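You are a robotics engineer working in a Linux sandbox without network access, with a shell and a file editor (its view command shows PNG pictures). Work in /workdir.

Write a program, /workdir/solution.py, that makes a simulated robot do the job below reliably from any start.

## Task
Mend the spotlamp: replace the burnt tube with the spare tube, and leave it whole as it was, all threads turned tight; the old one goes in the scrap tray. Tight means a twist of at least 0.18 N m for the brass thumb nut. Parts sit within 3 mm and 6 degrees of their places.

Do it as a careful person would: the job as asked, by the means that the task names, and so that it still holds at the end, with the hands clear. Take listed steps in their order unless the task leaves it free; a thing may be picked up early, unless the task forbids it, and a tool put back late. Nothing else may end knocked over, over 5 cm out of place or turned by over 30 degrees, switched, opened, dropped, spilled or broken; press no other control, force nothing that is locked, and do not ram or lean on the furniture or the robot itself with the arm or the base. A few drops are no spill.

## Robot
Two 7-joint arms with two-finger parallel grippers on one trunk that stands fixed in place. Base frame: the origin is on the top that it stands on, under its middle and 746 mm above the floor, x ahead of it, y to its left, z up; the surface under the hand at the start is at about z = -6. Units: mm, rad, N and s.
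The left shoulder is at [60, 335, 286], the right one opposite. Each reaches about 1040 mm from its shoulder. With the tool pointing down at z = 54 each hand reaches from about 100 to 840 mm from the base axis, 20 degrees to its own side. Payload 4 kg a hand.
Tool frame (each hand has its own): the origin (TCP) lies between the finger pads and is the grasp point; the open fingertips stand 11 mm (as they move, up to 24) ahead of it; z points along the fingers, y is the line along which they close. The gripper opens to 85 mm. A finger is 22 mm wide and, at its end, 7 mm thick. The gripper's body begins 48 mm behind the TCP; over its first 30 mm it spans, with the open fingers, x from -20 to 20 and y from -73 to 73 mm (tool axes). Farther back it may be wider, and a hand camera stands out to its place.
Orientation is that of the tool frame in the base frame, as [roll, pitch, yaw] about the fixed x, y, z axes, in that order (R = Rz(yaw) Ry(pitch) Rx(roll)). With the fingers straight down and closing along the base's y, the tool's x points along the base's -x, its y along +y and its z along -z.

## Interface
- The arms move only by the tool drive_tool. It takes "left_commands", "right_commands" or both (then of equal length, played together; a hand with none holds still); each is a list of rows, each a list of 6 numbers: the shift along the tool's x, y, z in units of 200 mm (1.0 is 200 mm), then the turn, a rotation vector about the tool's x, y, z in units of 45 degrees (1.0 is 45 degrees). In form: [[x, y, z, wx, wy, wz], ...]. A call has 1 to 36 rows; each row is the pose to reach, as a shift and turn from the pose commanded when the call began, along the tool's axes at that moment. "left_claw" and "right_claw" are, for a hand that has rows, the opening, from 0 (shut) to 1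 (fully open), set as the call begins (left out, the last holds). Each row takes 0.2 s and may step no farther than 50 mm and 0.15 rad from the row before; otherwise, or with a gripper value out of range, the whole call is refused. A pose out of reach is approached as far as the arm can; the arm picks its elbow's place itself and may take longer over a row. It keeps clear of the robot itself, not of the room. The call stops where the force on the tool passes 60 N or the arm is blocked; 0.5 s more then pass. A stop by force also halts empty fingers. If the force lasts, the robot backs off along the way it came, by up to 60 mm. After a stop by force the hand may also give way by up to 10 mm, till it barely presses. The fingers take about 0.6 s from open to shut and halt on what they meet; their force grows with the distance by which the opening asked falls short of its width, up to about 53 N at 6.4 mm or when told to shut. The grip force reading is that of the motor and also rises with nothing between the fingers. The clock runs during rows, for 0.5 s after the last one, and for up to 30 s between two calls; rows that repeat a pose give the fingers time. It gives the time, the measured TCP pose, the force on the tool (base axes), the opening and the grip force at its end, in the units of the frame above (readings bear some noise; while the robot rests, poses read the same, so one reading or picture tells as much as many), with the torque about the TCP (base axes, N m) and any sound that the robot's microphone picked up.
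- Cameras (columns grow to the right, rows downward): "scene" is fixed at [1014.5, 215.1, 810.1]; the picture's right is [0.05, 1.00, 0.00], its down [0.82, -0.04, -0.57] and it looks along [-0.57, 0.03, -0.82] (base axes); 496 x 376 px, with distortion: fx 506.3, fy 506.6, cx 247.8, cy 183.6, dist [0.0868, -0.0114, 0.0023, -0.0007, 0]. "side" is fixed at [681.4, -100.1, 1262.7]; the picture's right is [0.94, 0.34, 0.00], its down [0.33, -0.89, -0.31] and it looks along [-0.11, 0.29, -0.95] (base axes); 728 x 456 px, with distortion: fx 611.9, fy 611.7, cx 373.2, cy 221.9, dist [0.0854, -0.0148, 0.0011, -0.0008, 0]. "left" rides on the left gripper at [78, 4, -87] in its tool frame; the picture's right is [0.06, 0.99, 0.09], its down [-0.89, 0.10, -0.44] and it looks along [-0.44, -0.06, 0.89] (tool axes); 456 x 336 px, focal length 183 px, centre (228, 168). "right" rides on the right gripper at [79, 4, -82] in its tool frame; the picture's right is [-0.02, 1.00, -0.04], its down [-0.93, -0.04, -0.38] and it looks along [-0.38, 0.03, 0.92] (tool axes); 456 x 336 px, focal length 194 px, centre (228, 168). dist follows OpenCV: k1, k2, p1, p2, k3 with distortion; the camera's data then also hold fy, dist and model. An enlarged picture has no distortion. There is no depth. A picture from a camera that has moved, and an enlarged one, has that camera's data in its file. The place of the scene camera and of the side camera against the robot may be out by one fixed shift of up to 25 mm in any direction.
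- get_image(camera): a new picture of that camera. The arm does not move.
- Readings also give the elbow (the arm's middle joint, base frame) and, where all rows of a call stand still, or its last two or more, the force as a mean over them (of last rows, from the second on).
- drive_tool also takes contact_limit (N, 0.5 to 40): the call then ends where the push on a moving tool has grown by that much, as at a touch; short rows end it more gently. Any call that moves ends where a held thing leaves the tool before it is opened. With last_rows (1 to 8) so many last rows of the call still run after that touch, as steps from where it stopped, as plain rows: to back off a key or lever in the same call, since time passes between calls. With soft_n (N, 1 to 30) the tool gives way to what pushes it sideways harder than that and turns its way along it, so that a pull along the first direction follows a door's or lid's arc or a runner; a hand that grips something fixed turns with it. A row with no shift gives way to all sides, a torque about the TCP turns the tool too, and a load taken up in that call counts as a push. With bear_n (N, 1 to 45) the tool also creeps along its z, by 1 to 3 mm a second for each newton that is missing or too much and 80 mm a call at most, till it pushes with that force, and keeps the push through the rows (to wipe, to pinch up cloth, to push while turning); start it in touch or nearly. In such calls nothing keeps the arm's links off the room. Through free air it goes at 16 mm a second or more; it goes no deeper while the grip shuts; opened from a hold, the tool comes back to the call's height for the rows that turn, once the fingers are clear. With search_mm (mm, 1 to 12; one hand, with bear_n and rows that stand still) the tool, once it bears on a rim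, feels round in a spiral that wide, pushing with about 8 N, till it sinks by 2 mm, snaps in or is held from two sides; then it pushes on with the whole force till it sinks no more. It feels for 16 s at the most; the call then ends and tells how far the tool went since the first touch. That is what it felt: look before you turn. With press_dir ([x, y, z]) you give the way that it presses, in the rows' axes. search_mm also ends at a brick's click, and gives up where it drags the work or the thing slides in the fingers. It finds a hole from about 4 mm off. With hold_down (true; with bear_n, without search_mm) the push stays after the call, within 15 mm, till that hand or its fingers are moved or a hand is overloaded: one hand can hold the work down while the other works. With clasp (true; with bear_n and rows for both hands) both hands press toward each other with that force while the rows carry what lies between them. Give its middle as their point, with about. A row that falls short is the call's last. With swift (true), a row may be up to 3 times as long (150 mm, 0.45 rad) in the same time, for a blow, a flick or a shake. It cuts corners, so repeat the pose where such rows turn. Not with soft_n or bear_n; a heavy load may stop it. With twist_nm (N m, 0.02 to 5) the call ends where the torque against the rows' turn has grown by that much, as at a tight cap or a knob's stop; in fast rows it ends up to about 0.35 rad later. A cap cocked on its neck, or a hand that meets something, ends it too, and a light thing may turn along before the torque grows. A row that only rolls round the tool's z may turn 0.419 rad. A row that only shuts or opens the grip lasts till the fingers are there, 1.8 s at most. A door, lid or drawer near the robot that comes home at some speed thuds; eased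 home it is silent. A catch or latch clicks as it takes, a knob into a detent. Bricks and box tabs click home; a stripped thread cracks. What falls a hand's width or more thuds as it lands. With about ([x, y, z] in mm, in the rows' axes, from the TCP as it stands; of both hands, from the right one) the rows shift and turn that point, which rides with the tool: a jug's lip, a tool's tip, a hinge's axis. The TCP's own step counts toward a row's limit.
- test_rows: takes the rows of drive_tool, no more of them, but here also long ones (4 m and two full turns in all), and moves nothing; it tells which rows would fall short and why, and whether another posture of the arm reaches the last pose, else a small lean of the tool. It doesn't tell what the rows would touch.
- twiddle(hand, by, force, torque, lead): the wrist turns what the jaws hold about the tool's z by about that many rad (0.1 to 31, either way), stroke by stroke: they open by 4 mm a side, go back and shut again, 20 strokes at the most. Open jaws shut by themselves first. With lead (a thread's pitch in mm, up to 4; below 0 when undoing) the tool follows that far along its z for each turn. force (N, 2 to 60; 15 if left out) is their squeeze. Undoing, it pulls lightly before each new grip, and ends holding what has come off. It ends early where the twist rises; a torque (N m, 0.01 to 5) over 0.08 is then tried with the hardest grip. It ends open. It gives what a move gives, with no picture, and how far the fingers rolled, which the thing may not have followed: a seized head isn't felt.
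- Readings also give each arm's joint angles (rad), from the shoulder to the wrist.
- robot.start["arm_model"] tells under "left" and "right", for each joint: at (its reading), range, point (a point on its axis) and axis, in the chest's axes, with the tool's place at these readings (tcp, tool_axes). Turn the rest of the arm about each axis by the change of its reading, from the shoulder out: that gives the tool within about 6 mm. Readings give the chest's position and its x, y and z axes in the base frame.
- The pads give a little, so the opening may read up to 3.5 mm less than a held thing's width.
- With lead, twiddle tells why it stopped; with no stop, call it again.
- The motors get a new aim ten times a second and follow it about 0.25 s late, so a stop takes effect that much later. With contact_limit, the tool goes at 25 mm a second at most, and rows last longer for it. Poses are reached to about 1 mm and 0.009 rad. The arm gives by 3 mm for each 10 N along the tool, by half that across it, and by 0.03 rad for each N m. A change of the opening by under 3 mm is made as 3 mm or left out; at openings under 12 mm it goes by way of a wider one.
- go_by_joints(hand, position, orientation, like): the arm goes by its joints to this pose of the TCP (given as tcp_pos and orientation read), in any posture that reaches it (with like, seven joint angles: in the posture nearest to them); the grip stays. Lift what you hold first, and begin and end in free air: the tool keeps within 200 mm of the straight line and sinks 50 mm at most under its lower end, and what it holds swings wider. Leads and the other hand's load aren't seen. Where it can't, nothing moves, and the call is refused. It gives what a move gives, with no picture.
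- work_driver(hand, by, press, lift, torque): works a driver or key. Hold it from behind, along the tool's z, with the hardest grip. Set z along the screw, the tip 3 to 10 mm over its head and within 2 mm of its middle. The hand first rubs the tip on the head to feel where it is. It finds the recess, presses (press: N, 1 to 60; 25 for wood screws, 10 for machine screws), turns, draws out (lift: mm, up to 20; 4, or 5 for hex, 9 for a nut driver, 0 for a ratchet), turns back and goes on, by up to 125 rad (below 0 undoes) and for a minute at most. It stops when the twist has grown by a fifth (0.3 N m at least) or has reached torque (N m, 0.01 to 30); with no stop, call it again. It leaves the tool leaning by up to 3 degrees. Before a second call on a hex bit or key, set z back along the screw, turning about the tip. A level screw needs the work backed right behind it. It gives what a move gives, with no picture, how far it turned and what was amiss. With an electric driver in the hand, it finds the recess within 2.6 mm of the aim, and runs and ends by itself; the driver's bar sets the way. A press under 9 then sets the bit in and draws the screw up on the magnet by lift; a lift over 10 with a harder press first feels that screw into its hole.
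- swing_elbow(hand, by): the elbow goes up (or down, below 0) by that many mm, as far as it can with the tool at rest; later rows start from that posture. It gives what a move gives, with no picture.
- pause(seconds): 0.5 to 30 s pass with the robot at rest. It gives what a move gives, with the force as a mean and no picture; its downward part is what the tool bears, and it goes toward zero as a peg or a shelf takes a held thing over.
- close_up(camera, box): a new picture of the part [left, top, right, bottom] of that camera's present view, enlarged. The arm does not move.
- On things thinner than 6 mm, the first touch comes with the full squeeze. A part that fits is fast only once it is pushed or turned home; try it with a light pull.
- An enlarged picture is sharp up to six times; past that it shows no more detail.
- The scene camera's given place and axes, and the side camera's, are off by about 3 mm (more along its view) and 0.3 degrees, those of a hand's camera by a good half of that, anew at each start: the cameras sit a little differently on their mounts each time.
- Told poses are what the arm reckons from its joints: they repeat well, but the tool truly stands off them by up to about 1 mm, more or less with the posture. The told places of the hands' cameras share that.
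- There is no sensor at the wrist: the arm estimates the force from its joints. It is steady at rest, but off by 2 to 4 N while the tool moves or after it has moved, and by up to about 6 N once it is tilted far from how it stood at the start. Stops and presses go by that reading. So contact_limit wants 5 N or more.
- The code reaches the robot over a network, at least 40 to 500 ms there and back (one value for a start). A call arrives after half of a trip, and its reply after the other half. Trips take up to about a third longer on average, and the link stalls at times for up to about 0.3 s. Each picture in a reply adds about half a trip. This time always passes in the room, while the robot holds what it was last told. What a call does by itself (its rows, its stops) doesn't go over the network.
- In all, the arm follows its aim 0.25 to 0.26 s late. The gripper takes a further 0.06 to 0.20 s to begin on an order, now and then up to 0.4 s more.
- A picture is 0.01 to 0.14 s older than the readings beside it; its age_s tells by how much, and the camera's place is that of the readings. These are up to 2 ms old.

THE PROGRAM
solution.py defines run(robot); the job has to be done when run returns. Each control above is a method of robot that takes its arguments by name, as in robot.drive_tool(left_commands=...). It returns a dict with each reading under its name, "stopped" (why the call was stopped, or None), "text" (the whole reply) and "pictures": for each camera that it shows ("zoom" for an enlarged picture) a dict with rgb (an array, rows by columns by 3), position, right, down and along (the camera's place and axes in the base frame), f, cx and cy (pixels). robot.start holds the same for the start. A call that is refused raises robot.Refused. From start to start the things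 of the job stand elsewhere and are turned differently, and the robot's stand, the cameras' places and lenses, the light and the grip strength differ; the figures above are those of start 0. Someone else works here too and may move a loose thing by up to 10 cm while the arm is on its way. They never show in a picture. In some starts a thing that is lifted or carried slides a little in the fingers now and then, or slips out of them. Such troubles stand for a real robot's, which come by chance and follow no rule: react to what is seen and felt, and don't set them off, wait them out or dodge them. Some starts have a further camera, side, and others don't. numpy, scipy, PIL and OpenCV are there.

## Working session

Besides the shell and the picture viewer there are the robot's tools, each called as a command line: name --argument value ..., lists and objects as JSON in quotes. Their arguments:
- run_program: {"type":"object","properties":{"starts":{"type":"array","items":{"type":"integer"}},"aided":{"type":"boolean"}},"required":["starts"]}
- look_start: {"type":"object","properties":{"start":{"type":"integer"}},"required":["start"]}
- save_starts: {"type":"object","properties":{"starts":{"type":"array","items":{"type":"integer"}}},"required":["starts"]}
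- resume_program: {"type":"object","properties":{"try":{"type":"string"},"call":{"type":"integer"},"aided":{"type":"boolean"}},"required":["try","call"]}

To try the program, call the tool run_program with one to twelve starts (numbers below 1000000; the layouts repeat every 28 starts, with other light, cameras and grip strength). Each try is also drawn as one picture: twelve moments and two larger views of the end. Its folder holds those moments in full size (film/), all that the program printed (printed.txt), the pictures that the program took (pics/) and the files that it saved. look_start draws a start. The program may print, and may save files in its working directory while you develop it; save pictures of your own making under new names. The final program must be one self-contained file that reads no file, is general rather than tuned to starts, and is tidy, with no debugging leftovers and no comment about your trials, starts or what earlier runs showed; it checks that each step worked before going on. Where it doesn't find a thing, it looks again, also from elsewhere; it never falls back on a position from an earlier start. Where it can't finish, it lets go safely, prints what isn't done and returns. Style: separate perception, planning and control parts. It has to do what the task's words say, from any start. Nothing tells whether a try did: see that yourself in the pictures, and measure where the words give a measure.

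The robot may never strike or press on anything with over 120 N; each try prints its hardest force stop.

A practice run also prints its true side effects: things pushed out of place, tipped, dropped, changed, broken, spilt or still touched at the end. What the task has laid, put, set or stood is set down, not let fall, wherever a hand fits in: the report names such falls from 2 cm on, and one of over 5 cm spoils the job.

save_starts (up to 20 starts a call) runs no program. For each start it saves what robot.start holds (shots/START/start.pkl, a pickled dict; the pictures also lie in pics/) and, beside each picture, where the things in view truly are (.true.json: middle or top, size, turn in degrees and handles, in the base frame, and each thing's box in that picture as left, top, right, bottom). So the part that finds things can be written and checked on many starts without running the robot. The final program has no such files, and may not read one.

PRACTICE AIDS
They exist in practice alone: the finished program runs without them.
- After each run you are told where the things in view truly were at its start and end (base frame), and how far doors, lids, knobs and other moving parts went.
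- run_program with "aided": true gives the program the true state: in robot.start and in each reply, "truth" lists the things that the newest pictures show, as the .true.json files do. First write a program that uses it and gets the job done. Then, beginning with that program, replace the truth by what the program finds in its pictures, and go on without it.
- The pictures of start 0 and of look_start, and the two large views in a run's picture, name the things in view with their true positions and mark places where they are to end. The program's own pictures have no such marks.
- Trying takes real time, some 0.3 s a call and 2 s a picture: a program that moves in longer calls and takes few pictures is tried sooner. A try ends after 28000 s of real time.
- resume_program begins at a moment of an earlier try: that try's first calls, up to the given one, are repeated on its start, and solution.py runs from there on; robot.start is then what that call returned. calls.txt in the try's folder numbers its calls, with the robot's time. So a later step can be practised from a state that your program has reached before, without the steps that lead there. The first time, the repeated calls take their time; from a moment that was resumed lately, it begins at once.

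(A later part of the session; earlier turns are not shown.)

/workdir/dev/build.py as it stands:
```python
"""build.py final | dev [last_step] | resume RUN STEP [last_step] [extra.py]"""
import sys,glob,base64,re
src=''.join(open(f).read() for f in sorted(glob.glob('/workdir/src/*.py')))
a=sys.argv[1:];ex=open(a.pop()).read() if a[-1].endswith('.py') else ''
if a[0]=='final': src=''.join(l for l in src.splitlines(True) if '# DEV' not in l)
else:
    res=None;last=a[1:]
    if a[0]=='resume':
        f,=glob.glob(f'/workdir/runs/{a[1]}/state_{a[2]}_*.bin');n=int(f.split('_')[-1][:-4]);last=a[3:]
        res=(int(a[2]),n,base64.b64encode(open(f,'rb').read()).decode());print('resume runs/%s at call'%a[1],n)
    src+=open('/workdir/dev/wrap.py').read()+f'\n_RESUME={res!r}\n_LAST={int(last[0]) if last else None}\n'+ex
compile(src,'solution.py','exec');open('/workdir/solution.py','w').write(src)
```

```bash
cd /workdir && cp dev/solution_056.py solution.py && grep -n "MOVED\|GAP\|SETBACK\|== step" runs/057_start139/log.txt | cut -c1-160; n=$(grep -n "MOVED spotlamp" runs/057_start139/log.txt | head -1 | cut -d: -f1); sed -n "$((n-16)),$((n+3))p" runs/057_start139/log.txt | cut -c1-190
```

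```text
1:== step 0 survey [] call 0
43:== step 1 undo_nut ['far thumb nut'] call 57
72:== step 2 undo_nut ['near thumb nut'] call 85
101:== step 3 lift_off ['safety grille'] call 113
119:== step 4 lift_off ['filter screen'] call 130
136:== step 5 lift_off ['tube retainer'] call 146
157:== step 6 scrap_burnt [] call 167
181:== step 7 fit_spare [] call 191
210:== step 8 put_back ['tube retainer'] call 221
241:== step 9 put_back ['filter screen'] call 253
268:== step 10 put_back ['safety grille'] call 281
294:== step 11 do_up_nut ['far thumb nut'] call 308
304:  * SETBACK the far thumb nut is no longer where it was
307:== step 11 do_up_nut ['far thumb nut'] call 319
393:== step 12 do_up_nut ['near thumb nut'] call 401
418:  * MOVED spotlamp leaflet [508.0, 431.0, 122.0] [506.0, 437.0, 122.0] by call 424
472:== step 13 leave_lamp [] call 472
410 drive l 3 {'left_c': 0.0} t 1168.8 [507.4, 202.2, 95.5] h-17.1 [-0.  0.] F [0.3, 1.0, 0.1] Tz -0.06 w 7.2 g 94.6 j -0.016 j1 -0.0 e628  
411 drive l 24 {'contac': 25} t 1174.3 [503.5, 177.3, 95.8] h1.6 [0.1 0. ] F [-0.5, 0.2, 2.2] Tz 0.09 w 7.2 g 94.0 j -0.328 j1 0.0 e627  
412 drive l 3 {'left_c': 0.25} t 1175.8 [503.5, 177.2, 95.7] h2.1 [0.1 0. ] F [-1.8, 0.2, 2.2] Tz 0.07 w 21.2 g 0.2 j -0.335 j1 0.0 e627  
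413 drive l 5  t 1177.4 [503.5, 177.3, 125.5] h2.1 [0.1 0. ] F [-0.4, 0.2, -1.5] Tz 0.1 w 21.2 g 0.6 j -0.339 j1 0.0 e639  
414 drive l 3 {'left_c': 1.0} t 1178.7 [496.6, 180.7, 154.7] h1.6 [-0.   0.2] F [-1.4, 0.4, 0.4] Tz 0.29 w 85.3 g 0.1 j -0.33 j1 0.0 e651  
  * #85 recognise GRILLE [504.04 177.65  59.42] yaw 1.7 tilt 0.2 d [ 0.1   0.06 -0.27] sup 0.94 col 0.89 ('TRUE', [491.0, 5.0, 30.0], 2.0, 0, 16.0)
417 drive l 10 {'left_c': 1.0} t 1182.1 [569.0, 2.5, 74.5] h29.6 [ 0.1 -0.3] F [-2.5, 1.1, 1.2] Tz -0.04 w 85.3 g 0.1 j -0.997 j1 0.1 e542  
  * posture [1.65 1.04 1.19 1.12]
  * boss 0.075
  * #86 recognise NUT [635.98  37.56  -6.68] yaw -0.0 tilt 0.0 d [ 0.    0.   -0.13] sup 0.97 col 0.95 ('TRUE', [636.0, 37.0, 1.0], 66.0, 0, -6.0)
419 drive l 14 {'left_c': 0.44} t 1187.6 [635.9, 37.8, 51.1] h-29.7 [0.2 0.2] F [-1.4, 0.2, 1.8] Tz 0.16 w 38.0 g 0.1 j 0.01 j1 -0.0 e497  
  * #87 recognise NUT [635.68  37.76  -6.61] yaw -0.0 tilt 0.0 d [-0.3   0.2   0.07] sup 0.94 col 0.95 ('TRUE', [636.0, 37.0, 1.0], 66.0, 0, -6.0)
421 drive l 8 {'contac': 6.5} t 1190.2 [636.0, 37.7, 19.9] h-29.7 [0.2 0.2] F [-1.5, 0.5, 1.2] Tz 0.17 w 38.0 g 0.1 j 0.009 j1 -0.0 e481  
  * short 0.130 [0.02 0.14]
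422 drive l 3 {'left_c': 0.0} t 1191.9 [636.0, 37.7, 19.9] h-29.7 [0.2 0.2] F [-1.5, 0.6, 1.3] Tz 0.18 w 24.4 g 94.3 j 0.009 j1 -0.0 e481  
423 drive l 5 {'contac': 10} t 1193.6 [636.1, 38.0, 42.4] h-29.7 [0.2 0.2] F [-0.6, -0.2, -1.0] Tz 0.03 w 24.4 g 95.2 j 0.01 j1 -0.0 e492  
  * MOVED spotlamp leaflet [508.0, 431.0, 122.0] [506.0, 437.0, 122.0] by call 424
424 drive l 18  t 1197.9 [348.5, 209.2, 141.0] h-24.1 [-0.1 -0.1] F [-1.2, -0.4, -0.6] Tz 0.15 w 24.4 g 94.6 j -0.014 j1 -0.1 e691  
  * #88 studs STUDS [503.55 178.35  -6.43] yaw 1.7 tilt 0.0 d [-0.46  0.72  0.  ] sup 0.90 col 0.63 ('TRUE', [505.0, 177.0, 35.0], 2.0, 0, -6.0)
426 drive l 5  t 1199.9 [415.7, 175.9, 127.2] h-27.9 [-0.   0.2] F [-1.9, 1.6, 0.4] Tz 0.11 w 24.4 g 94.6 j 0.019 j1 -0.1 e667  
```

```bash
cd /workdir && sed -n "325,401p" runs/057_start139/log.txt | sed -E "s/ F \[/ F[/; s/ g [0-9.]+//; s/ e[0-9]+//; s/sup.*TRUE.,//; s/ d \[[^]]*\]//" | cut -c1-150 | grep -v "posture\|boss"
```

```text
338 drive l 5 {'contac': 10} t 843.1 [712.6, 22.4, 43.4] h-29.8 [0.1 0.2] F[-0.3, 0.1, -1.2] Tz -0.12 w 23.5 j 0.112 j1 0.0  
339 drive l 15  t 846.9 [517.2, 205.5, 140.4] h-16.4 [-0.1 -0.2] F[0.0, -0.4, 0.2] Tz 0.02 w 23.5 j 0.164 j1 0.1  
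  * #65 studs STUDS [501.56 178.98  -6.42] yaw 1.7 tilt 0.0  [502.0, 177.0, 35.0], 2.0, 0, -6.0)
341 drive l 5  t 848.9 [589.2, 182.4, 127.3] h-27.8 [0.2 0.4] F[-2.7, 0.7, 1.6] Tz -0.06 w 23.5 j 0.314 j1 0.1  
  * #66 recognise NUT [589.49 182.69 100.78] yaw 2.0 tilt 0.2  [691.0, 118.0, 1.0], 79.0, 0, -6.0)
  * held [ 0.41 -0.75 -0.09] [ 0. -0.  0.]
343 drive l 7  t 851.3 [588.6, 181.6, 104.1] h-28.3 [0.2 0.3] F[0.6, -0.2, 2.2] Tz 0.06 w 23.5 j 0.323 j1 0.1  
344 drive l 13 {'contac': 6.5} t 854.6 [589.0, 181.0, 96.5] h-28.2 [-0.1  0.2] F[-1.0, 0.7, 1.6] Tz 0.08 w 23.5 j 0.339 j1 0.1 STOP stopped in row 13 
  * short 0.688 [ 0.34 -0.33]
345 drive l 3 {'left_c': 0.39} t 856.1 [589.0, 181.0, 96.4] h-28.2 [-0.1  0.2] F[-1.2, 0.6, 1.2] Tz 0.07 w 33.9 j 0.339 j1 0.1  
346 drive l 3  t 857.4 [588.8, 181.0, 96.5] h-28.2 [-0.1 -0.2] F[-0.8, 0.8, 1.2] Tz 0.09 w 33.9 j 0.339 j1 0.1  
347 drive l 2  t 858.5 [588.9, 181.0, 96.4] h-28.2 [-0.1 -0.2] F[-0.9, 0.7, 1.1] Tz 0.09 w 33.9 j 0.339 j1 0.1  
348 twidd l 0 {'by': 16.0, 'force': 50.0, 'torque': 0.04, 'lead': 1.0} t 930.0 [590.3, 181.5, 94.6] h151.2 [-0.9 -0.2] F[-0.6, -0.2, 0.3] Tz 0.07 w 35
349 drive l 8  t 932.3 [588.8, 181.4, 94.1] h-171.0 [0.1 0. ] F[0.2, 0.1, 0.7] Tz 0.12 w 35.1 j 2.283 j1 -0.4  
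350 drive l 2  t 933.4 [588.9, 181.5, 94.2] h-171.1 [0.1 0. ] F[0.2, 0.1, 0.6] Tz 0.12 w 35.1 j 2.283 j1 -0.4  
351 twidd l 0 {'by': 16.0, 'force': 50.0, 'torque': 0.04, 'lead': 1.0} t 1008.2 [590.7, 181.4, 93.4] h148.6 [-0.2 -0.3] F[-1.1, -0.3, -0.1] Tz 0.19 w 
352 drive l 8  t 1010.5 [589.2, 180.8, 93.2] h-171.7 [ 0.1 -0.2] F[-1.2, 0.0, 0.3] Tz 0.1 w 35.1 j 2.281 j1 -0.4  
353 twidd l 0 {'by': 16.0, 'force': 50.0, 'torque': 0.04, 'lead': 1.0} t 1050.7 [590.2, 179.7, 93.1] h-52.7 [0.3 0.3] F[-0.4, -0.6, 2.1] Tz 0.03 w 35.
354 drive l 3  t 1052.0 [589.3, 180.7, 93.1] h-52.7 [ 0.2 -0.1] F[-1.2, -0.7, 1.3] Tz 0.12 w 35.1 j 0.527 j1 -0.1  
355 drive l 2  t 1053.1 [589.4, 181.8, 93.1] h-52.7 [-0.3 -0.1] F[-2.2, -1.1, 0.9] Tz 0.1 w 35.1 j 0.536 j1 -0.1  
356 drive l 2  t 1054.2 [589.4, 180.6, 93.4] h-52.7 [-0.3 -0.1] F[-1.9, -0.4, 1.1] Tz 0.13 w 35.1 j 0.534 j1 -0.1  
357 twidd l 0 {'by': 16.0, 'force': 50.0, 'torque': 0.04, 'lead': 1.0} t 1066.5 [589.1, 181.5, 92.7] h-52.5 [0.3 0.3] F[-0.9, 1.1, 1.1] Tz 0.06 w 35.1
  * #67 watch GRILLE [503.36 177.73  61.16] yaw 1.4 tilt 0.9  [491.0, 5.0, 30.0], 2.0, 0, 16.0) REL 77
359 drive l 3  t 1068.5 [591.1, 180.4, 92.8] h-52.5 [0.3 0.3] F[-1.9, 1.1, 1.6] Tz 0.03 w 35.1 j 0.527 j1 -0.1  
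360 drive l 2  t 1069.6 [591.0, 179.5, 92.7] h-52.5 [-0.2 -0.2] F[-0.4, 1.2, -0.5] Tz 0.09 w 35.1 j 0.531 j1 -0.1  
361 twidd l 0 {'by': 0.15, 'force': 50.0, 'torque': 0.13, 'lead': 1.0} t 1074.6 [591.0, 179.8, 92.7] h-61.4 [-0.3 -0.2] F[-0.4, 0.9, 0.3] Tz -0.05 w 3
  * #68 watch GRILLE [503.13 178.37  59.67] yaw 1.5 tilt 1.2  [491.0, 5.0, 30.0], 2.0, 0, 16.0) REL 77
363 drive l 3  t 1076.7 [590.2, 180.7, 92.9] h-61.4 [ 0.2 -0.3] F[-0.7, 1.0, 0.8] Tz -0.04 w 35.1 j 0.653 j1 -0.1  
364 drive l 2  t 1077.7 [591.6, 181.4, 93.2] h-61.4 [-0.2  0.2] F[-1.8, 1.0, 0.7] Tz 0.09 w 35.1 j 0.665 j1 -0.1  
365 drive l 2  t 1078.8 [589.9, 180.1, 92.5] h-61.4 [0.3 0.2] F[-0.2, 0.2, 1.0] Tz 0.18 w 35.1 j 0.654 j1 -0.1  
366 drive l 2  t 1079.9 [590.8, 180.1, 92.4] h-61.4 [ 0.1 -0.2] F[-1.0, 0.6, 0.6] Tz 0.11 w 35.1 j 0.653 j1 -0.1  
367 twidd l 0 {'by': 0.15, 'force': 50.0, 'torque': 0.13, 'lead': 1.0} t 1092.3 [590.5, 180.2, 92.5] h-67.7 [ 0. -0.] F[-2.2, 0.4, 0.8] Tz 0.03 w 35.1
  * #69 watch GRILLE [503.01 178.01  59.56] yaw 1.6 tilt 0.1  [491.0, 5.0, 30.0], 2.0, 0, 16.0) REL 77
369 drive l 3  t 1094.3 [590.5, 180.2, 92.5] h-67.7 [0.1 0. ] F[-2.1, 0.4, 0.8] Tz 0.03 w 35.1 j 0.747 j1 -0.1  
370 twidd l 0 {'by': 0.15, 'force': 50.0, 'torque': 0.32, 'lead': 1.0} t 1099.7 [590.5, 180.4, 92.2] h-76.0 [0.1 0.1] F[-1.7, -1.1, 1.2] Tz -0.03 w 34
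  * #70 watch GRILLE [502.67 177.57  60.81] yaw 1.1 tilt 0.7  [491.0, 5.0, 30.0], 2.0, 0, 16.0) REL 77
372 drive l 3  t 1101.7 [590.4, 179.5, 92.1] h-76.0 [0.1 0.1] F[-1.6, -0.5, 0.7] Tz -0.03 w 35.1 j 0.867 j1 -0.2  
373 twidd l 0 {'by': 0.15, 'force': 50.0, 'torque': 0.32, 'lead': 1.0} t 1113.1 [590.2, 179.5, 92.0] h-83.4 [-0.   0.1] F[-1.4, -0.3, 0.4] Tz -0.1 w 3
  * #71 watch GRILLE [502.24 178.66  60.5 ] yaw 0.0 tilt 1.1  [491.0, 5.0, 30.0], 2.0, 0, 16.0) REL 77
375 drive l 3  t 1115.1 [590.0, 178.7, 92.0] h-83.4 [-0.   0.1] F[-1.0, 0.0, -0.1] Tz -0.11 w 35.1 j 0.974 j1 -0.2  
376 twidd l 0 {'by': 0.15, 'force': 50.0, 'torque': 0.32, 'lead': 1.0} t 1126.8 [589.8, 178.9, 91.9] h-90.9 [0.  0.2] F[-1.4, 0.3, 2.2] Tz 0.05 w 35.1
  * #72 watch GRILLE [501.74 186.68  59.44] yaw -5.1 tilt 0.3  [491.0, 5.0, 30.0], 2.0, 0, 16.0) REL 77
378 drive l 3  t 1128.9 [589.4, 178.8, 93.0] h-90.9 [0.  0.2] F[-1.6, 0.9, 2.0] Tz 0.06 w 35.1 j 1.084 j1 -0.2  
379 drive l 2  t 1130.0 [588.7, 178.7, 94.0] h-90.9 [-0.1 -0.3] F[-1.0, 1.3, 1.6] Tz 0.15 w 34.8 j 1.08 j1 -0.2  
380 drive l 3 {'left_c': 0.0} t 1131.7 [588.4, 178.7, 93.9] h-91.0 [-0.  -0.3] F[-0.2, 1.3, 0.8] Tz 0.1 w 23.2 j 1.08 j1 -0.2  
381 drive l 6 {'bear_n': 10} t 1133.5 [589.2, 178.5, 93.8] h-91.0 [-0.1 -0.3] F[-3.2, 1.8, 7.7] Tz 0.16 w 23.2 j 1.082 j1 -0.2  
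  * #73 watch GRILLE [501.67 186.21  59.63] yaw -5.0 tilt 0.4  [491.0, 5.0, 30.0], 2.0, 0, 16.0) REL 77
383 drive l 4  t 1135.8 [589.8, 177.4, 93.8] h-95.9 [-0.2 -0.4] F[-1.6, 0.3, 8.2] Tz 0.32 w 23.2 j 1.152 j1 -0.2  
  * #74 watch GRILLE [503.04 191.27  59.24] yaw -9.0 tilt 0.6  [491.0, 5.0, 30.0], 2.0, 0, 16.0) REL 77
385 drive l 6 {'bear_n': 17} t 1138.5 [590.0, 177.4, 93.6] h-96.4 [-0.3 -0.3] F[-4.0, 1.5, 16.6] Tz 0.15 w 23.2 j 1.159 j1 -0.2  
  * #75 watch GRILLE [503.09 191.24  59.27] yaw -9.0 tilt 0.5  [491.0, 5.0, 30.0], 2.0, 0, 16.0) REL 77
387 drive l 4  t 1140.8 [591.1, 176.7, 93.6] h-101.7 [-0.3 -0.4] F[-1.3, -0.4, 15.1] Tz 0.67 w 23.2 j 1.239 j1 -0.2  
  * #76 watch GRILLE [504.46 192.46  60.76] yaw -10.4 tilt 0.5  [491.0, 5.0, 30.0], 2.0, 0, 16.0) REL 77
389 drive l 4  t 1143.1 [591.3, 176.6, 93.5] h-107.4 [-0.3 -0.5] F[0.1, -1.1, 15.6] Tz 0.45 w 23.2 j 1.321 j1 -0.2  
  * #77 watch GRILLE [505.21 193.38  60.84] yaw -11.2 tilt 0.6  [491.0, 5.0, 30.0], 2.0, 0, 16.0) REL 77
391 drive l 4  t 1145.3 [590.8, 176.2, 93.3] h-113.1 [-0.3 -0.4] F[-1.9, -1.5, 12.3] Tz 0.43 w 23.2 j 1.403 j1 -0.3  
  * #78 watch GRILLE [505.63 200.39  59.12] yaw -15.7 tilt 1.3  [491.0, 5.0, 30.0], 2.0, 0, 16.0) REL 77
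393 drive l 6 {'bear_n': 24} t 1148.0 [590.9, 176.3, 93.2] h-113.4 [-0.3 -0.3] F[-7.3, 1.8, 25.7] Tz 0.03 w 23.2 j 1.408 j1 -0.3  
  * #79 watch GRILLE [505.81 199.43  60.82] yaw -15.3 tilt 0.6  [491.0, 5.0, 30.0], 2.0, 0, 16.0) REL 77
395 drive l 4  t 1150.3 [592.1, 175.6, 93.0] h-118.6 [-0.2 -0.6] F[-3.6, -1.2, 20.2] Tz 0.41 w 23.2 j 1.484 j1 -0.3  
  * #80 watch GRILLE [508.14 201.85  60.77] yaw -17.3 tilt 0.8  [491.0, 5.0, 30.0], 2.0, 0, 16.0) REL 77
397 drive l 3 {'left_c': 0.39} t 1152.3 [589.2, 177.4, 87.0] h-119.5 [-0.2 -0.3] F[-0.8, -2.1, 6.2] Tz 0.09 w 33.1 j 1.494 j1 -0.3  
  * wrench 0.278 0.222 24
398 drive l 6  t 1154.2 [588.4, 178.3, 114.9] h-119.6 [-0.2 -0.3] F[-0.9, 1.0, -1.7] Tz -0.04 w 33.1 j 1.51 j1 -0.3  
400 drive l 18 {'left_c': 1.0} t 1158.9 [520.6, 200.8, 146.3] h-16.9 [-0.1 -0.1] F[-0.1, -0.4, 0.0] Tz 0.0 w 84.7 j -0.007 j1 -0.0  
  * #81 recognise NUT [591.76 175.67  64.52] yaw -17.3 tilt 0.0  [691.0, 118.0, 1.0], 79.0, 0, -6.0)
  * #82 recognise NUT [591.83 175.61  64.36] yaw -17.3 tilt 0.0  [691.0, 118.0, 1.0], 79.0, 0, -6.0)
  * raised 0.430
== step 12 do_up_nut ['near thumb nut'] call 401
402 drive l 3 {'left_c': 1.0} t 1160.7 [501.5, 206.9, 154.8] h-16.9 [-0.   0.2] F[0.3, 0.3, -0.6] Tz 0.01 w 84.7 j -0.003 j1 -0.1  
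  * #83 recognise GRILLE [507.74 202.21  59.92] yaw -17.2 tilt 0.1  [491.0, 5.0, 30.0], 2.0, 0, 16.0)
  * slide back [ 4.27 24.67  0.  ] 19.044
405 drive l 3 {'left_c': 0.25} t 1163.1 [508.1, 202.3, 126.0] h-17.4 [-0.  0.] F[-0.6, -0.2, 1.5] Tz 0.0 w 21.2 j -0.007 j1 -0.1  
  * #84 recognise GRILLE [508.09 202.37  59.98] yaw -17.2 tilt 0.1  [491.0, 5.0, 30.0], 2.0, 0, 16.0)
408 drive l 8 {'contac': 6.5} t 1166.0 [508.4, 202.4, 95.3] h-17.4 [-0.  0.] F[-1.5, 1.6, 1.4] Tz 0.0 w 21.2 j -0.01 j1 -0.0  
  * short 0.377 [0.59 0.16]
409 drive l 2  t 1167.1 [507.3, 202.3, 95.5] h-17.4 [-0.  0.] F[-0.6, 1.1, 0.4] Tz 0.0 w 21.2 j -0.01 j1 -0.0  
```

```bash
cd /workdir && python3 dev/build.py final && cmp solution.py dev/solution_056.py && echo "final file, unchanged"
```

```text
final file, unchanged
```

run_program --starts '[150,151,152,153,154,155,156,157,158,159,160,161]' --aided false

```text
start 150: the program ran to its end; ended at 1346 s after 632 calls; force stops 0; side effects: uv nut1 on the floor; picture: runs/058_start150/film.png
truly, at the start (base frame, mm): lamp housing middle [629.0, -26.0, 40.0], turned -52.0 degrees; tube middle [604.0, -45.0, 39.0], turned -52.0 degrees; spare tube middle [681.0, -190.0, 7.0], turned 162.0 degrees; tube middle [654.0, -6.0, 39.0], turned -52.0 degrees; tube retainer middle [629.0, -26.0, 53.0], turned -52.0 degrees; filter screen middle [629.0, -26.0, 70.0], turned -52.0 degrees; safety grille middle [629.0, -26.0, 78.0], turned -52.0 degrees; brass thumb nut middle [576.0, 43.0, 77.0], turned -52.0 degrees; brass thumb nut middle [682.0, -94.0, 77.0], turned -52.0 degrees; burnt tube middle [629.0, -26.0, 39.0], turned -52.0 degrees; scrap top [833.0, 11.0, 3.0], turned 16.0 degrees; spotlamp leaflet middle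 [586.0, 215.0, 133.0], turned 11.0 degrees; ointment mill leaflet middle [434.0, 414.0, 133.0], turned -166.0 degrees
truly, at the end (base frame, mm): lamp housing middle [628.0, -27.0, 40.0], turned -52.0 degrees; tube middle [603.0, -47.0, 39.0], turned -52.0 degrees; spare tube middle [628.0, -28.0, 39.0], turned 128.0 degrees; tube middle [653.0, -8.0, 39.0], turned -52.0 degrees; tube retainer middle [629.0, -27.0, 53.0], turned -52.0 degrees; filter screen middle [629.0, -26.0, 70.0], turned -52.0 degrees; safety grille middle [629.0, -26.0, 78.0], turned -52.0 degrees; brass thumb nut middle [521.0, -198.0, 7.0], turned -171.0 degrees; brass thumb nut middle [383.0, -805.0, -729.0], turned 81.0 degrees; burnt tube middle [843.0, 14.0, 10.0], turned 106.0 degrees; scrap top [833.0, 11.0, 3.0], turned 16.0 degrees; spotlamp leaflet middle [586.0, 215.0, 133.0], turned 11.0 degrees; ointment mill leaflet middle [434.0, 414.0, 133.0], turned -166.0 degrees; gear guard middle [118.0, 564.0, 56.0], turned -170.0 degrees; clamp bar middle [248.0, 576.0, 9.0], turned -165.0 degrees; clamp bar middle [183.0, 575.0, 9.0], turned -160.0 degrees
Setback: stopped in row 9 (right hand): the held thing left the tool; the commanded pose is now the measured one.
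Setback: the far thumb nut is not to be found.
Setback: the far thumb nut is not to be found.
Setback: the far thumb nut is not to be found.
Setback: the far thumb nut is not to be found.
Not done: screw the far thumb nut tight; screw the near thumb nut tight; leave the lamp where it stood.

start 151: the program ran to its end; ended at 1993 s after 503 calls; force stops 0; side effects: none; picture: runs/058_start151/film.png
truly, at the start (base frame, mm): lamp housing middle [532.0, 179.0, 40.0], turned 91.0 degrees; tube middle [565.0, 180.0, 39.0], turned 91.0 degrees; spare tube middle [801.0, 283.0, 19.0], turned -155.0 degrees; tube middle [498.0, 178.0, 39.0], turned 91.0 degrees; tube retainer middle [532.0, 179.0, 55.0], turned 91.0 degrees; filter screen middle [532.0, 179.0, 72.0], turned 91.0 degrees; safety grille middle [532.0, 179.0, 81.0], turned 91.0 degrees; brass thumb nut middle [534.0, 86.0, 79.0], turned 91.0 degrees; brass thumb nut middle [529.0, 271.0, 79.0], turned 91.0 degrees; burnt tube middle [532.0, 179.0, 39.0], turned 91.0 degrees; scrap top [707.0, 387.0, 1.0], turned 95.0 degrees; spotlamp leaflet middle [458.0, 519.0, 125.0], turned 37.0 degrees; ointment mill leaflet middle [207.0, 599.0, 125.0], turned -138.0 degrees; scrap tray middle [707.0, 387.0, 12.0], turned 95.0 degrees
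truly, at the end (base frame, mm): lamp housing middle [531.0, 179.0, 40.0], turned 91.0 degrees; tube middle [566.0, 179.0, 39.0], turned 91.0 degrees; spare tube middle [532.0, 178.0, 39.0], turned 91.0 degrees; tube middle [498.0, 178.0, 39.0], turned 91.0 degrees; tube retainer middle [532.0, 178.0, 55.0], turned 91.0 degrees; filter screen middle [532.0, 179.0, 72.0], turned 91.0 degrees; safety grille middle [532.0, 179.0, 81.0], turned 91.0 degrees; brass thumb nut middle [534.0, 86.0, 79.0], turned -131.0 degrees; brass thumb nut middle [529.0, 271.0, 79.0], turned -154.0 degrees; burnt tube middle [708.0, 387.0, 9.0], turned -175.0 degrees; scrap top [707.0, 387.0, 1.0], turned 95.0 degrees; spotlamp leaflet middle [458.0, 519.0, 125.0], turned 37.0 degrees; scrap tray middle [707.0, 387.0, 12.0], turned 95.0 degrees
Setback: the near thumb nut is no longer where it was.
The spotlamp is mended.

start 152: the program ran to its end; ended at 1360 s after 445 calls; force stops 0; side effects: none; picture: runs/058_start152/film.png
truly, at the start (base frame, mm): lamp housing middle [604.0, -208.0, 40.0], turned 4.0 degrees; tube middle [607.0, -241.0, 39.0], turned 4.0 degrees; spare tube middle [761.0, -358.0, 5.0], turned 4.0 degrees; tube middle [602.0, -174.0, 39.0], turned 4.0 degrees; tube retainer middle [604.0, -208.0, 54.0], turned 4.0 degrees; filter screen middle [604.0, -208.0, 72.0], turned 4.0 degrees; safety grille middle [604.0, -208.0, 81.0], turned 4.0 degrees; brass thumb nut middle [512.0, -214.0, 80.0], turned -21.0 degrees; brass thumb nut middle [697.0, -201.0, 81.0], turned 170.0 degrees; burnt tube middle [604.0, -208.0, 39.0], turned 4.0 degrees; scrap top [801.0, -142.0, 1.0], turned 31.0 degrees; spotlamp leaflet middle [563.0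, 46.0, 132.0], turned 14.0 degrees; ointment mill leaflet middle [479.0, 288.0, 132.0], turned -170.0 degrees
truly, at the end (base frame, mm): lamp housing middle [604.0, -208.0, 40.0], turned 3.0 degrees; tube middle [606.0, -242.0, 39.0], turned 3.0 degrees; spare tube middle [604.0, -208.0, 39.0], turned 3.0 degrees; tube middle [602.0, -174.0, 39.0], turned 3.0 degrees; tube retainer middle [604.0, -207.0, 54.0], turned 3.0 degrees; filter screen middle [604.0, -207.0, 72.0], turned 3.0 degrees; safety grille middle [603.0, -208.0, 81.0], turned 3.0 degrees; brass thumb nut middle [511.0, -213.0, 79.0], turned -146.0 degrees; brass thumb nut middle [696.0, -203.0, 79.0], turned 98.0 degrees; burnt tube middle [792.0, -147.0, 9.0], turned -59.0 degrees; scrap top [801.0, -142.0, 1.0], turned 31.0 degrees; spotlamp leaflet middle [563.0, 46.0, 132.0], turned 14.0 degrees; gear guard middle [180.0, 448.0, 57.0], turned -161.0 degrees; gear guard middle [138.0, 450.0, 57.0], turned 10.0 degrees; scrap tray middle [801.0, -142.0, 12.0], turned 31.0 degrees; ointment mill leaflet middle [479.0, 288.0, 132.0], turned -170.0 degrees
The spotlamp is mended.

start 153: the program ran to its end; ended at 1762 s after 471 calls; force stops 0; side effects: none; picture: runs/058_start153/film.png
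truly, at the start (base frame, mm): lamp housing middle [550.0, 413.0, 41.0], turned 49.0 degrees; tube middle [575.0, 391.0, 39.0], turned 49.0 degrees; spare tube middle [788.0, 355.0, 5.0], turned -140.0 degrees; tube middle [523.0, 435.0, 39.0], turned 49.0 degrees; tube retainer middle [550.0, 413.0, 55.0], turned 49.0 degrees; filter screen middle [550.0, 413.0, 73.0], turned 49.0 degrees; safety grille middle [550.0, 413.0, 82.0], turned 49.0 degrees; brass thumb nut middle [489.0, 342.0, 82.0], turned 22.0 degrees; brass thumb nut middle [610.0, 483.0, 82.0], turned -33.0 degrees; burnt tube middle [549.0, 413.0, 39.0], turned 49.0 degrees; scrap top [672.0, 555.0, 1.0], turned 45.0 degrees; spotlamp leaflet middle [363.0, 546.0, 141.0], turned 46.0 degrees; ointment mill leaflet middle [145.0, 658.0, 141.0], turned -132.0 degrees
truly, at the end (base frame, mm): lamp housing middle [549.0, 410.0, 41.0], turned 49.0 degrees; tube middle [575.0, 388.0, 39.0], turned 49.0 degrees; spare tube middle [550.0, 410.0, 39.0], turned -131.0 degrees; tube middle [524.0, 433.0, 39.0], turned 49.0 degrees; tube retainer middle [549.0, 409.0, 55.0], turned 49.0 degrees; filter screen middle [549.0, 409.0, 73.0], turned 48.0 degrees; safety grille middle [550.0, 409.0, 82.0], turned 49.0 degrees; brass thumb nut middle [488.0, 340.0, 80.0], turned 154.0 degrees; brass thumb nut middle [611.0, 480.0, 80.0], turned 82.0 degrees; burnt tube middle [672.0, 554.0, 9.0], turned -44.0 degrees; scrap top [673.0, 555.0, 1.0], turned 45.0 degrees; spotlamp leaflet middle [363.0, 546.0, 141.0], turned 46.0 degrees; scrap tray middle [673.0, 555.0, 12.0], turned 45.0 degrees; tube rest middle [773.0, 429.0, 8.0], turned 34.0 degrees
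Setback: stopped in row 12 (left hand): the held thing left the tool; the commanded pose is now the measured one.
The spotlamp is mended.

start 154: the program ran to its end; ended at 1626 s after 457 calls; force stops 0; side effects: none; picture: runs/058_start154/film.png
truly, at the start (base frame, mm): lamp housing middle [553.0, 226.0, 43.0], turned 78.0 degrees; tube middle [587.0, 219.0, 42.0], turned 78.0 degrees; spare tube middle [780.0, 368.0, 21.0], turned 49.0 degrees; tube middle [520.0, 233.0, 42.0], turned 78.0 degrees; tube retainer middle [553.0, 226.0, 57.0], turned 78.0 degrees; filter screen middle [553.0, 226.0, 75.0], turned 78.0 degrees; safety grille middle [553.0, 226.0, 84.0], turned 78.0 degrees; brass thumb nut middle [534.0, 135.0, 83.0], turned 92.0 degrees; brass thumb nut middle [572.0, 316.0, 84.0], turned -85.0 degrees; burnt tube middle [553.0, 226.0, 42.0], turned 78.0 degrees; scrap top [667.0, 471.0, 4.0], turned -134.0 degrees; spotlamp leaflet middle [369.0, 485.0, 123.0], turned 55.0 degrees; ointment mill leaflet middle [113.0, 608.0, 123.0], turned -133.0 degrees
truly, at the end (base frame, mm): lamp housing middle [552.0, 226.0, 43.0], turned 78.0 degrees; tube middle [585.0, 218.0, 42.0], turned 77.0 degrees; spare tube middle [552.0, 225.0, 42.0], turned -103.0 degrees; tube middle [519.0, 233.0, 42.0], turned 77.0 degrees; tube retainer middle [553.0, 226.0, 57.0], turned 78.0 degrees; filter screen middle [553.0, 226.0, 75.0], turned 78.0 degrees; safety grille middle [553.0, 226.0, 84.0], turned 78.0 degrees; brass thumb nut middle [533.0, 136.0, 82.0], turned -118.0 degrees; brass thumb nut middle [572.0, 316.0, 82.0], turned -148.0 degrees; burnt tube middle [669.0, 470.0, 11.0], turned 136.0 degrees; scrap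 top [667.0, 471.0, 4.0], turned -134.0 degrees; spotlamp leaflet middle [369.0, 485.0, 123.0], turned 55.0 degrees
The spotlamp is mended.

start 155: the program ran to its end; ended at 1739 s after 450 calls; force stops 0; side effects: none; picture: runs/058_start155/film.png
truly, at the start (base frame, mm): lamp housing middle [631.0, 74.0, 33.0], turned 45.0 degrees; tube middle [654.0, 51.0, 32.0], turned 45.0 degrees; spare tube middle [828.0, 240.0, -1.0], turned 10.0 degrees; tube middle [608.0, 97.0, 32.0], turned 45.0 degrees; tube retainer middle [631.0, 74.0, 47.0], turned 45.0 degrees; filter screen middle [631.0, 74.0, 64.0], turned 45.0 degrees; safety grille middle [631.0, 74.0, 73.0], turned 45.0 degrees; brass thumb nut middle [568.0, 11.0, 71.0], turned 45.0 degrees; brass thumb nut middle [694.0, 137.0, 73.0], turned -1.0 degrees; burnt tube middle [631.0, 74.0, 32.0], turned 45.0 degrees; scrap top [622.0, 253.0, -4.0], turned -49.0 degrees; spotlamp leaflet middle [472.0, 398.0, 116.0], turned 22.0 degrees; scrap tray middle [622.0, 253.0, 6.0], turned -49.0 degrees; ointment mill leaflet middle [276.0, 548.0, 116.0], turned -149.0 degrees
truly, at the end (base frame, mm): lamp housing middle [631.0, 74.0, 33.0], turned 45.0 degrees; tube middle [654.0, 51.0, 32.0], turned 45.0 degrees; spare tube middle [632.0, 75.0, 32.0], turned 45.0 degrees; tube middle [608.0, 97.0, 32.0], turned 45.0 degrees; tube retainer middle [631.0, 74.0, 47.0], turned 45.0 degrees; filter screen middle [632.0, 74.0, 64.0], turned 45.0 degrees; safety grille middle [632.0, 74.0, 73.0], turned 45.0 degrees; brass thumb nut middle [568.0, 11.0, 71.0], turned -84.0 degrees; brass thumb nut middle [694.0, 137.0, 71.0], turned 43.0 degrees; burnt tube middle [622.0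, 254.0, 3.0], turned 41.0 degrees; scrap top [622.0, 253.0, -4.0], turned -49.0 degrees; scrap tray middle [622.0, 253.0, 6.0], turned -49.0 degrees; tube rest middle [808.0, 162.0, 2.0], turned 151.0 degrees
Setback: the far thumb nut is no longer where it was.
The spotlamp is mended.

start 156: the program ran to its end; ended at 1698 s after 411 calls; force stops 0; side effects: none; picture: runs/058_start156/film.png
truly, at the start (base frame, mm): lamp housing middle [435.0, 294.0, 34.0], turned 19.0 degrees; tube middle [445.0, 264.0, 33.0], turned 19.0 degrees; spare tube middle [758.0, 428.0, 1.0], turned -133.0 degrees; tube middle [424.0, 324.0, 33.0], turned 19.0 degrees; tube retainer middle [435.0, 294.0, 48.0], turned 19.0 degrees; filter screen middle [435.0, 294.0, 64.0], turned 19.0 degrees; safety grille middle [435.0, 294.0, 73.0], turned 19.0 degrees; brass thumb nut middle [352.0, 265.0, 71.0], turned 19.0 degrees; brass thumb nut middle [517.0, 323.0, 72.0], turned 91.0 degrees; burnt tube middle [435.0, 294.0, 33.0], turned 19.0 degrees; scrap top [528.0, 515.0, -3.0], turned 47.0 degrees; spotlamp leaflet middle [286.0, 552.0, 127.0], turned 52.0 degrees; scrap tray middle [528.0, 515.0, 7.0], turned 47.0 degrees; ointment mill leaflet middle [31.0, 609.0, 127.0], turned -128.0 degrees
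truly, at the end (base frame, mm): lamp housing middle [433.0, 296.0, 34.0], turned 19.0 degrees; tube middle [444.0, 266.0, 33.0], turned 19.0 degrees; spare tube middle [434.0, 296.0, 33.0], turned -161.0 degrees; tube middle [423.0, 326.0, 33.0], turned 19.0 degrees; tube retainer middle [433.0, 296.0, 48.0], turned 19.0 degrees; filter screen middle [433.0, 295.0, 64.0], turned 19.0 degrees; safety grille middle [432.0, 296.0, 73.0], turned 19.0 degrees; brass thumb nut middle [350.0, 267.0, 71.0], turned -159.0 degrees; brass thumb nut middle [516.0, 324.0, 71.0], turned -148.0 degrees; burnt tube middle [529.0, 515.0, 4.0], turned -43.0 degrees; scrap top [528.0, 515.0, -3.0], turned 47.0 degrees; spotlamp leaflet middle [286.0, 552.0, 127.0], turned 52.0 degrees
Setback: the filter screen does not show in the fingers as it should.
Setback: the filter screen does not show in the fingers as it should.
Setback: the filter screen has left the fingers.
The spotlamp is mended.

start 157: the program ran to its end; ended at 1627 s after 429 calls; force stops 0; side effects: none; picture: runs/058_start157/film.png
truly, at the start (base frame, mm): lamp housing middle [550.0, -249.0, 36.0], turned -5.0 degrees; tube middle [547.0, -283.0, 34.0], turned -5.0 degrees; spare tube middle [773.0, -313.0, 14.0], turned 12.0 degrees; tube middle [553.0, -216.0, 34.0], turned -5.0 degrees; tube retainer middle [550.0, -249.0, 50.0], turned -5.0 degrees; filter screen middle [550.0, -249.0, 68.0], turned -5.0 degrees; safety grille middle [550.0, -249.0, 77.0], turned -5.0 degrees; brass thumb nut middle [458.0, -241.0, 77.0], turned 11.0 degrees; brass thumb nut middle [642.0, -258.0, 75.0], turned -5.0 degrees; burnt tube middle [550.0, -249.0, 34.0], turned -5.0 degrees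; scrap top [806.0, -129.0, -4.0], turned 81.0 degrees; spotlamp leaflet middle [656.0, 96.0, 128.0], turned 6.0 degrees; tube rest middle [773.0, -312.0, 3.0], turned 12.0 degrees; scrap tray middle [806.0, -129.0, 7.0], turned 81.0 degrees; ointment mill leaflet middle [494.0, 316.0, 128.0], turned -170.0 degrees
truly, at the end (base frame, mm): lamp housing middle [550.0, -249.0, 36.0], turned -5.0 degrees; tube middle [547.0, -283.0, 34.0], turned -5.0 degrees; spare tube middle [551.0, -249.0, 34.0], turned -5.0 degrees; tube middle [553.0, -216.0, 34.0], turned -5.0 degrees; tube retainer middle [551.0, -249.0, 50.0], turned -5.0 degrees; filter screen middle [551.0, -250.0, 68.0], turned -5.0 degrees; safety grille middle [550.0, -250.0, 77.0], turned -5.0 degrees; brass thumb nut middle [458.0, -240.0, 75.0], turned 75.0 degrees; brass thumb nut middle [642.0, -258.0, 75.0], turned -103.0 degrees; burnt tube middle [808.0, -128.0, 4.0], turned -9.0 degrees; scrap top [806.0, -129.0, -4.0], turned 81.0 degrees; gear guard middle [138.0, 500.0, 52.0], turned 15.0 degrees; ointment mill leaflet middle [494.0, 316.0, 128.0], turned -170.0 degrees
The spotlamp is mended.

start 158: the program ran to its end; ended at 1709 s after 477 calls; force stops 0; side effects: none; picture: runs/058_start158/film.png
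truly, at the start (base frame, mm): lamp housing middle [416.0, 345.0, 32.0], turned 2.0 degrees; tube middle [417.0, 313.0, 31.0], turned 2.0 degrees; spare tube middle [650.0, 564.0, -1.0], turned 123.0 degrees; tube middle [415.0, 376.0, 31.0], turned 2.0 degrees; tube retainer middle [416.0, 345.0, 45.0], turned 2.0 degrees; filter screen middle [416.0, 345.0, 62.0], turned 2.0 degrees; safety grille middle [416.0, 345.0, 70.0], turned 2.0 degrees; brass thumb nut middle [330.0, 341.0, 69.0], turned 2.0 degrees; brass thumb nut middle [502.0, 348.0, 69.0], turned 2.0 degrees; burnt tube middle [416.0, 345.0, 31.0], turned 2.0 degrees; scrap top [537.0, 480.0, -4.0], turned 57.0 degrees; spotlamp leaflet middle [276.0, 562.0, 117.0], turned 55.0 degrees; scrap tray middle [537.0, 480.0, 6.0], turned 57.0 degrees
truly, at the end (base frame, mm): lamp housing middle [416.0, 345.0, 32.0], turned 2.0 degrees; tube middle [417.0, 313.0, 31.0], turned 2.0 degrees; spare tube middle [416.0, 345.0, 31.0], turned -178.0 degrees; tube middle [415.0, 377.0, 31.0], turned 2.0 degrees; tube retainer middle [416.0, 345.0, 45.0], turned 2.0 degrees; filter screen middle [416.0, 345.0, 62.0], turned 2.0 degrees; safety grille middle [417.0, 346.0, 70.0], turned 2.0 degrees; brass thumb nut middle [330.0, 342.0, 69.0], turned 176.0 degrees; brass thumb nut middle [502.0, 349.0, 69.0], turned 180.0 degrees; burnt tube middle [538.0, 479.0, 3.0], turned -33.0 degrees; scrap top [537.0, 480.0, -4.0], turned 57.0 degrees; spotlamp leaflet middle [276.0, 562.0, 117.0], turned 55.0 degrees; scrap tray middle [537.0, 480.0, 6.0], turned 57.0 degrees
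The spotlamp is mended.

start 159: the program ran to its end; ended at 1529 s after 517 calls; force stops 0; side effects: none; picture: runs/058_start159/film.png
truly, at the start (base frame, mm): lamp housing middle [655.0, 34.0, 40.0], turned 31.0 degrees; tube middle [672.0, 5.0, 39.0], turned 31.0 degrees; spare tube middle [826.0, 237.0, 5.0], turned -133.0 degrees; tube middle [638.0, 63.0, 39.0], turned 31.0 degrees; tube retainer middle [655.0, 34.0, 54.0], turned 31.0 degrees; filter screen middle [655.0, 34.0, 72.0], turned 31.0 degrees; safety grille middle [655.0, 34.0, 81.0], turned 31.0 degrees; brass thumb nut middle [576.0, -13.0, 80.0], turned 166.0 degrees; brass thumb nut middle [734.0, 81.0, 80.0], turned -159.0 degrees; burnt tube middle [655.0, 34.0, 39.0], turned 31.0 degrees; scrap top [681.0, 319.0, 1.0], turned -86.0 degrees; spotlamp leaflet middle [487.0, 422.0, 122.0], turned 44.0 degrees; scrap tray middle [681.0, 319.0, 12.0], turned -86.0 degrees; ointment mill leaflet middle [269.0, 533.0, 122.0], turned -143.0 degrees
truly, at the end (base frame, mm): lamp housing middle [650.0, 40.0, 40.0], turned 35.0 degrees; tube middle [670.0, 13.0, 39.0], turned 36.0 degrees; spare tube middle [651.0, 40.0, 39.0], turned -144.0 degrees; tube middle [631.0, 67.0, 39.0], turned 36.0 degrees; tube retainer middle [650.0, 40.0, 54.0], turned 36.0 degrees; filter screen middle [651.0, 40.0, 72.0], turned 36.0 degrees; safety grille middle [651.0, 40.0, 80.0], turned 35.0 degrees; brass thumb nut middle [575.0, -13.0, 79.0], turned -148.0 degrees; brass thumb nut middle [725.0, 94.0, 79.0], turned 146.0 degrees; burnt tube middle [682.0, 319.0, 9.0], turned 4.0 degrees; scrap top [681.0, 319.0, 1.0], turned -86.0 degrees
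Setback: the far thumb nut is no longer where it was.
The spotlamp is mended.

start 160: the simulator could not run this start; take another

start 161: the program ran to its end; ended at 1704 s after 478 calls; force stops 0; side effects: none; picture: runs/058_start161/film.png
truly, at the start (base frame, mm): lamp housing middle [399.0, 368.0, 40.0], turned 61.0 degrees; tube middle [428.0, 351.0, 39.0], turned 61.0 degrees; spare tube middle [643.0, 470.0, 19.0], turned -118.0 degrees; tube middle [371.0, 384.0, 39.0], turned 61.0 degrees; tube retainer middle [399.0, 368.0, 54.0], turned 61.0 degrees; filter screen middle [399.0, 368.0, 72.0], turned 61.0 degrees; safety grille middle [399.0, 368.0, 80.0], turned 61.0 degrees; brass thumb nut middle [355.0, 289.0, 78.0], turned 61.0 degrees; brass thumb nut middle [443.0, 446.0, 78.0], turned 61.0 degrees; burnt tube middle [399.0, 368.0, 39.0], turned 61.0 degrees; scrap top [527.0, 601.0, 2.0], turned -98.0 degrees; spotlamp leaflet middle [241.0, 595.0, 121.0], turned 48.0 degrees; scrap tray middle [527.0, 601.0, 13.0], turned -98.0 degrees; tube rest middle [643.0, 470.0, 8.0], turned 62.0 degrees
truly, at the end (base frame, mm): lamp housing middle [400.0, 368.0, 40.0], turned 59.0 degrees; tube middle [428.0, 351.0, 39.0], turned 59.0 degrees; spare tube middle [401.0, 369.0, 39.0], turned -121.0 degrees; tube middle [372.0, 385.0, 39.0], turned 59.0 degrees; tube retainer middle [400.0, 367.0, 54.0], turned 59.0 degrees; filter screen middle [400.0, 367.0, 72.0], turned 59.0 degrees; safety grille middle [399.0, 367.0, 80.0], turned 60.0 degrees; brass thumb nut middle [354.0, 290.0, 78.0], turned 160.0 degrees; brass thumb nut middle [445.0, 445.0, 78.0], turned -46.0 degrees; burnt tube middle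 [527.0, 601.0, 10.0], turned -9.0 degrees; scrap top [527.0, 601.0, 2.0], turned -98.0 degrees; spotlamp leaflet middle [241.0, 595.0, 121.0], turned 48.0 degrees
The spotlamp is mended.
```

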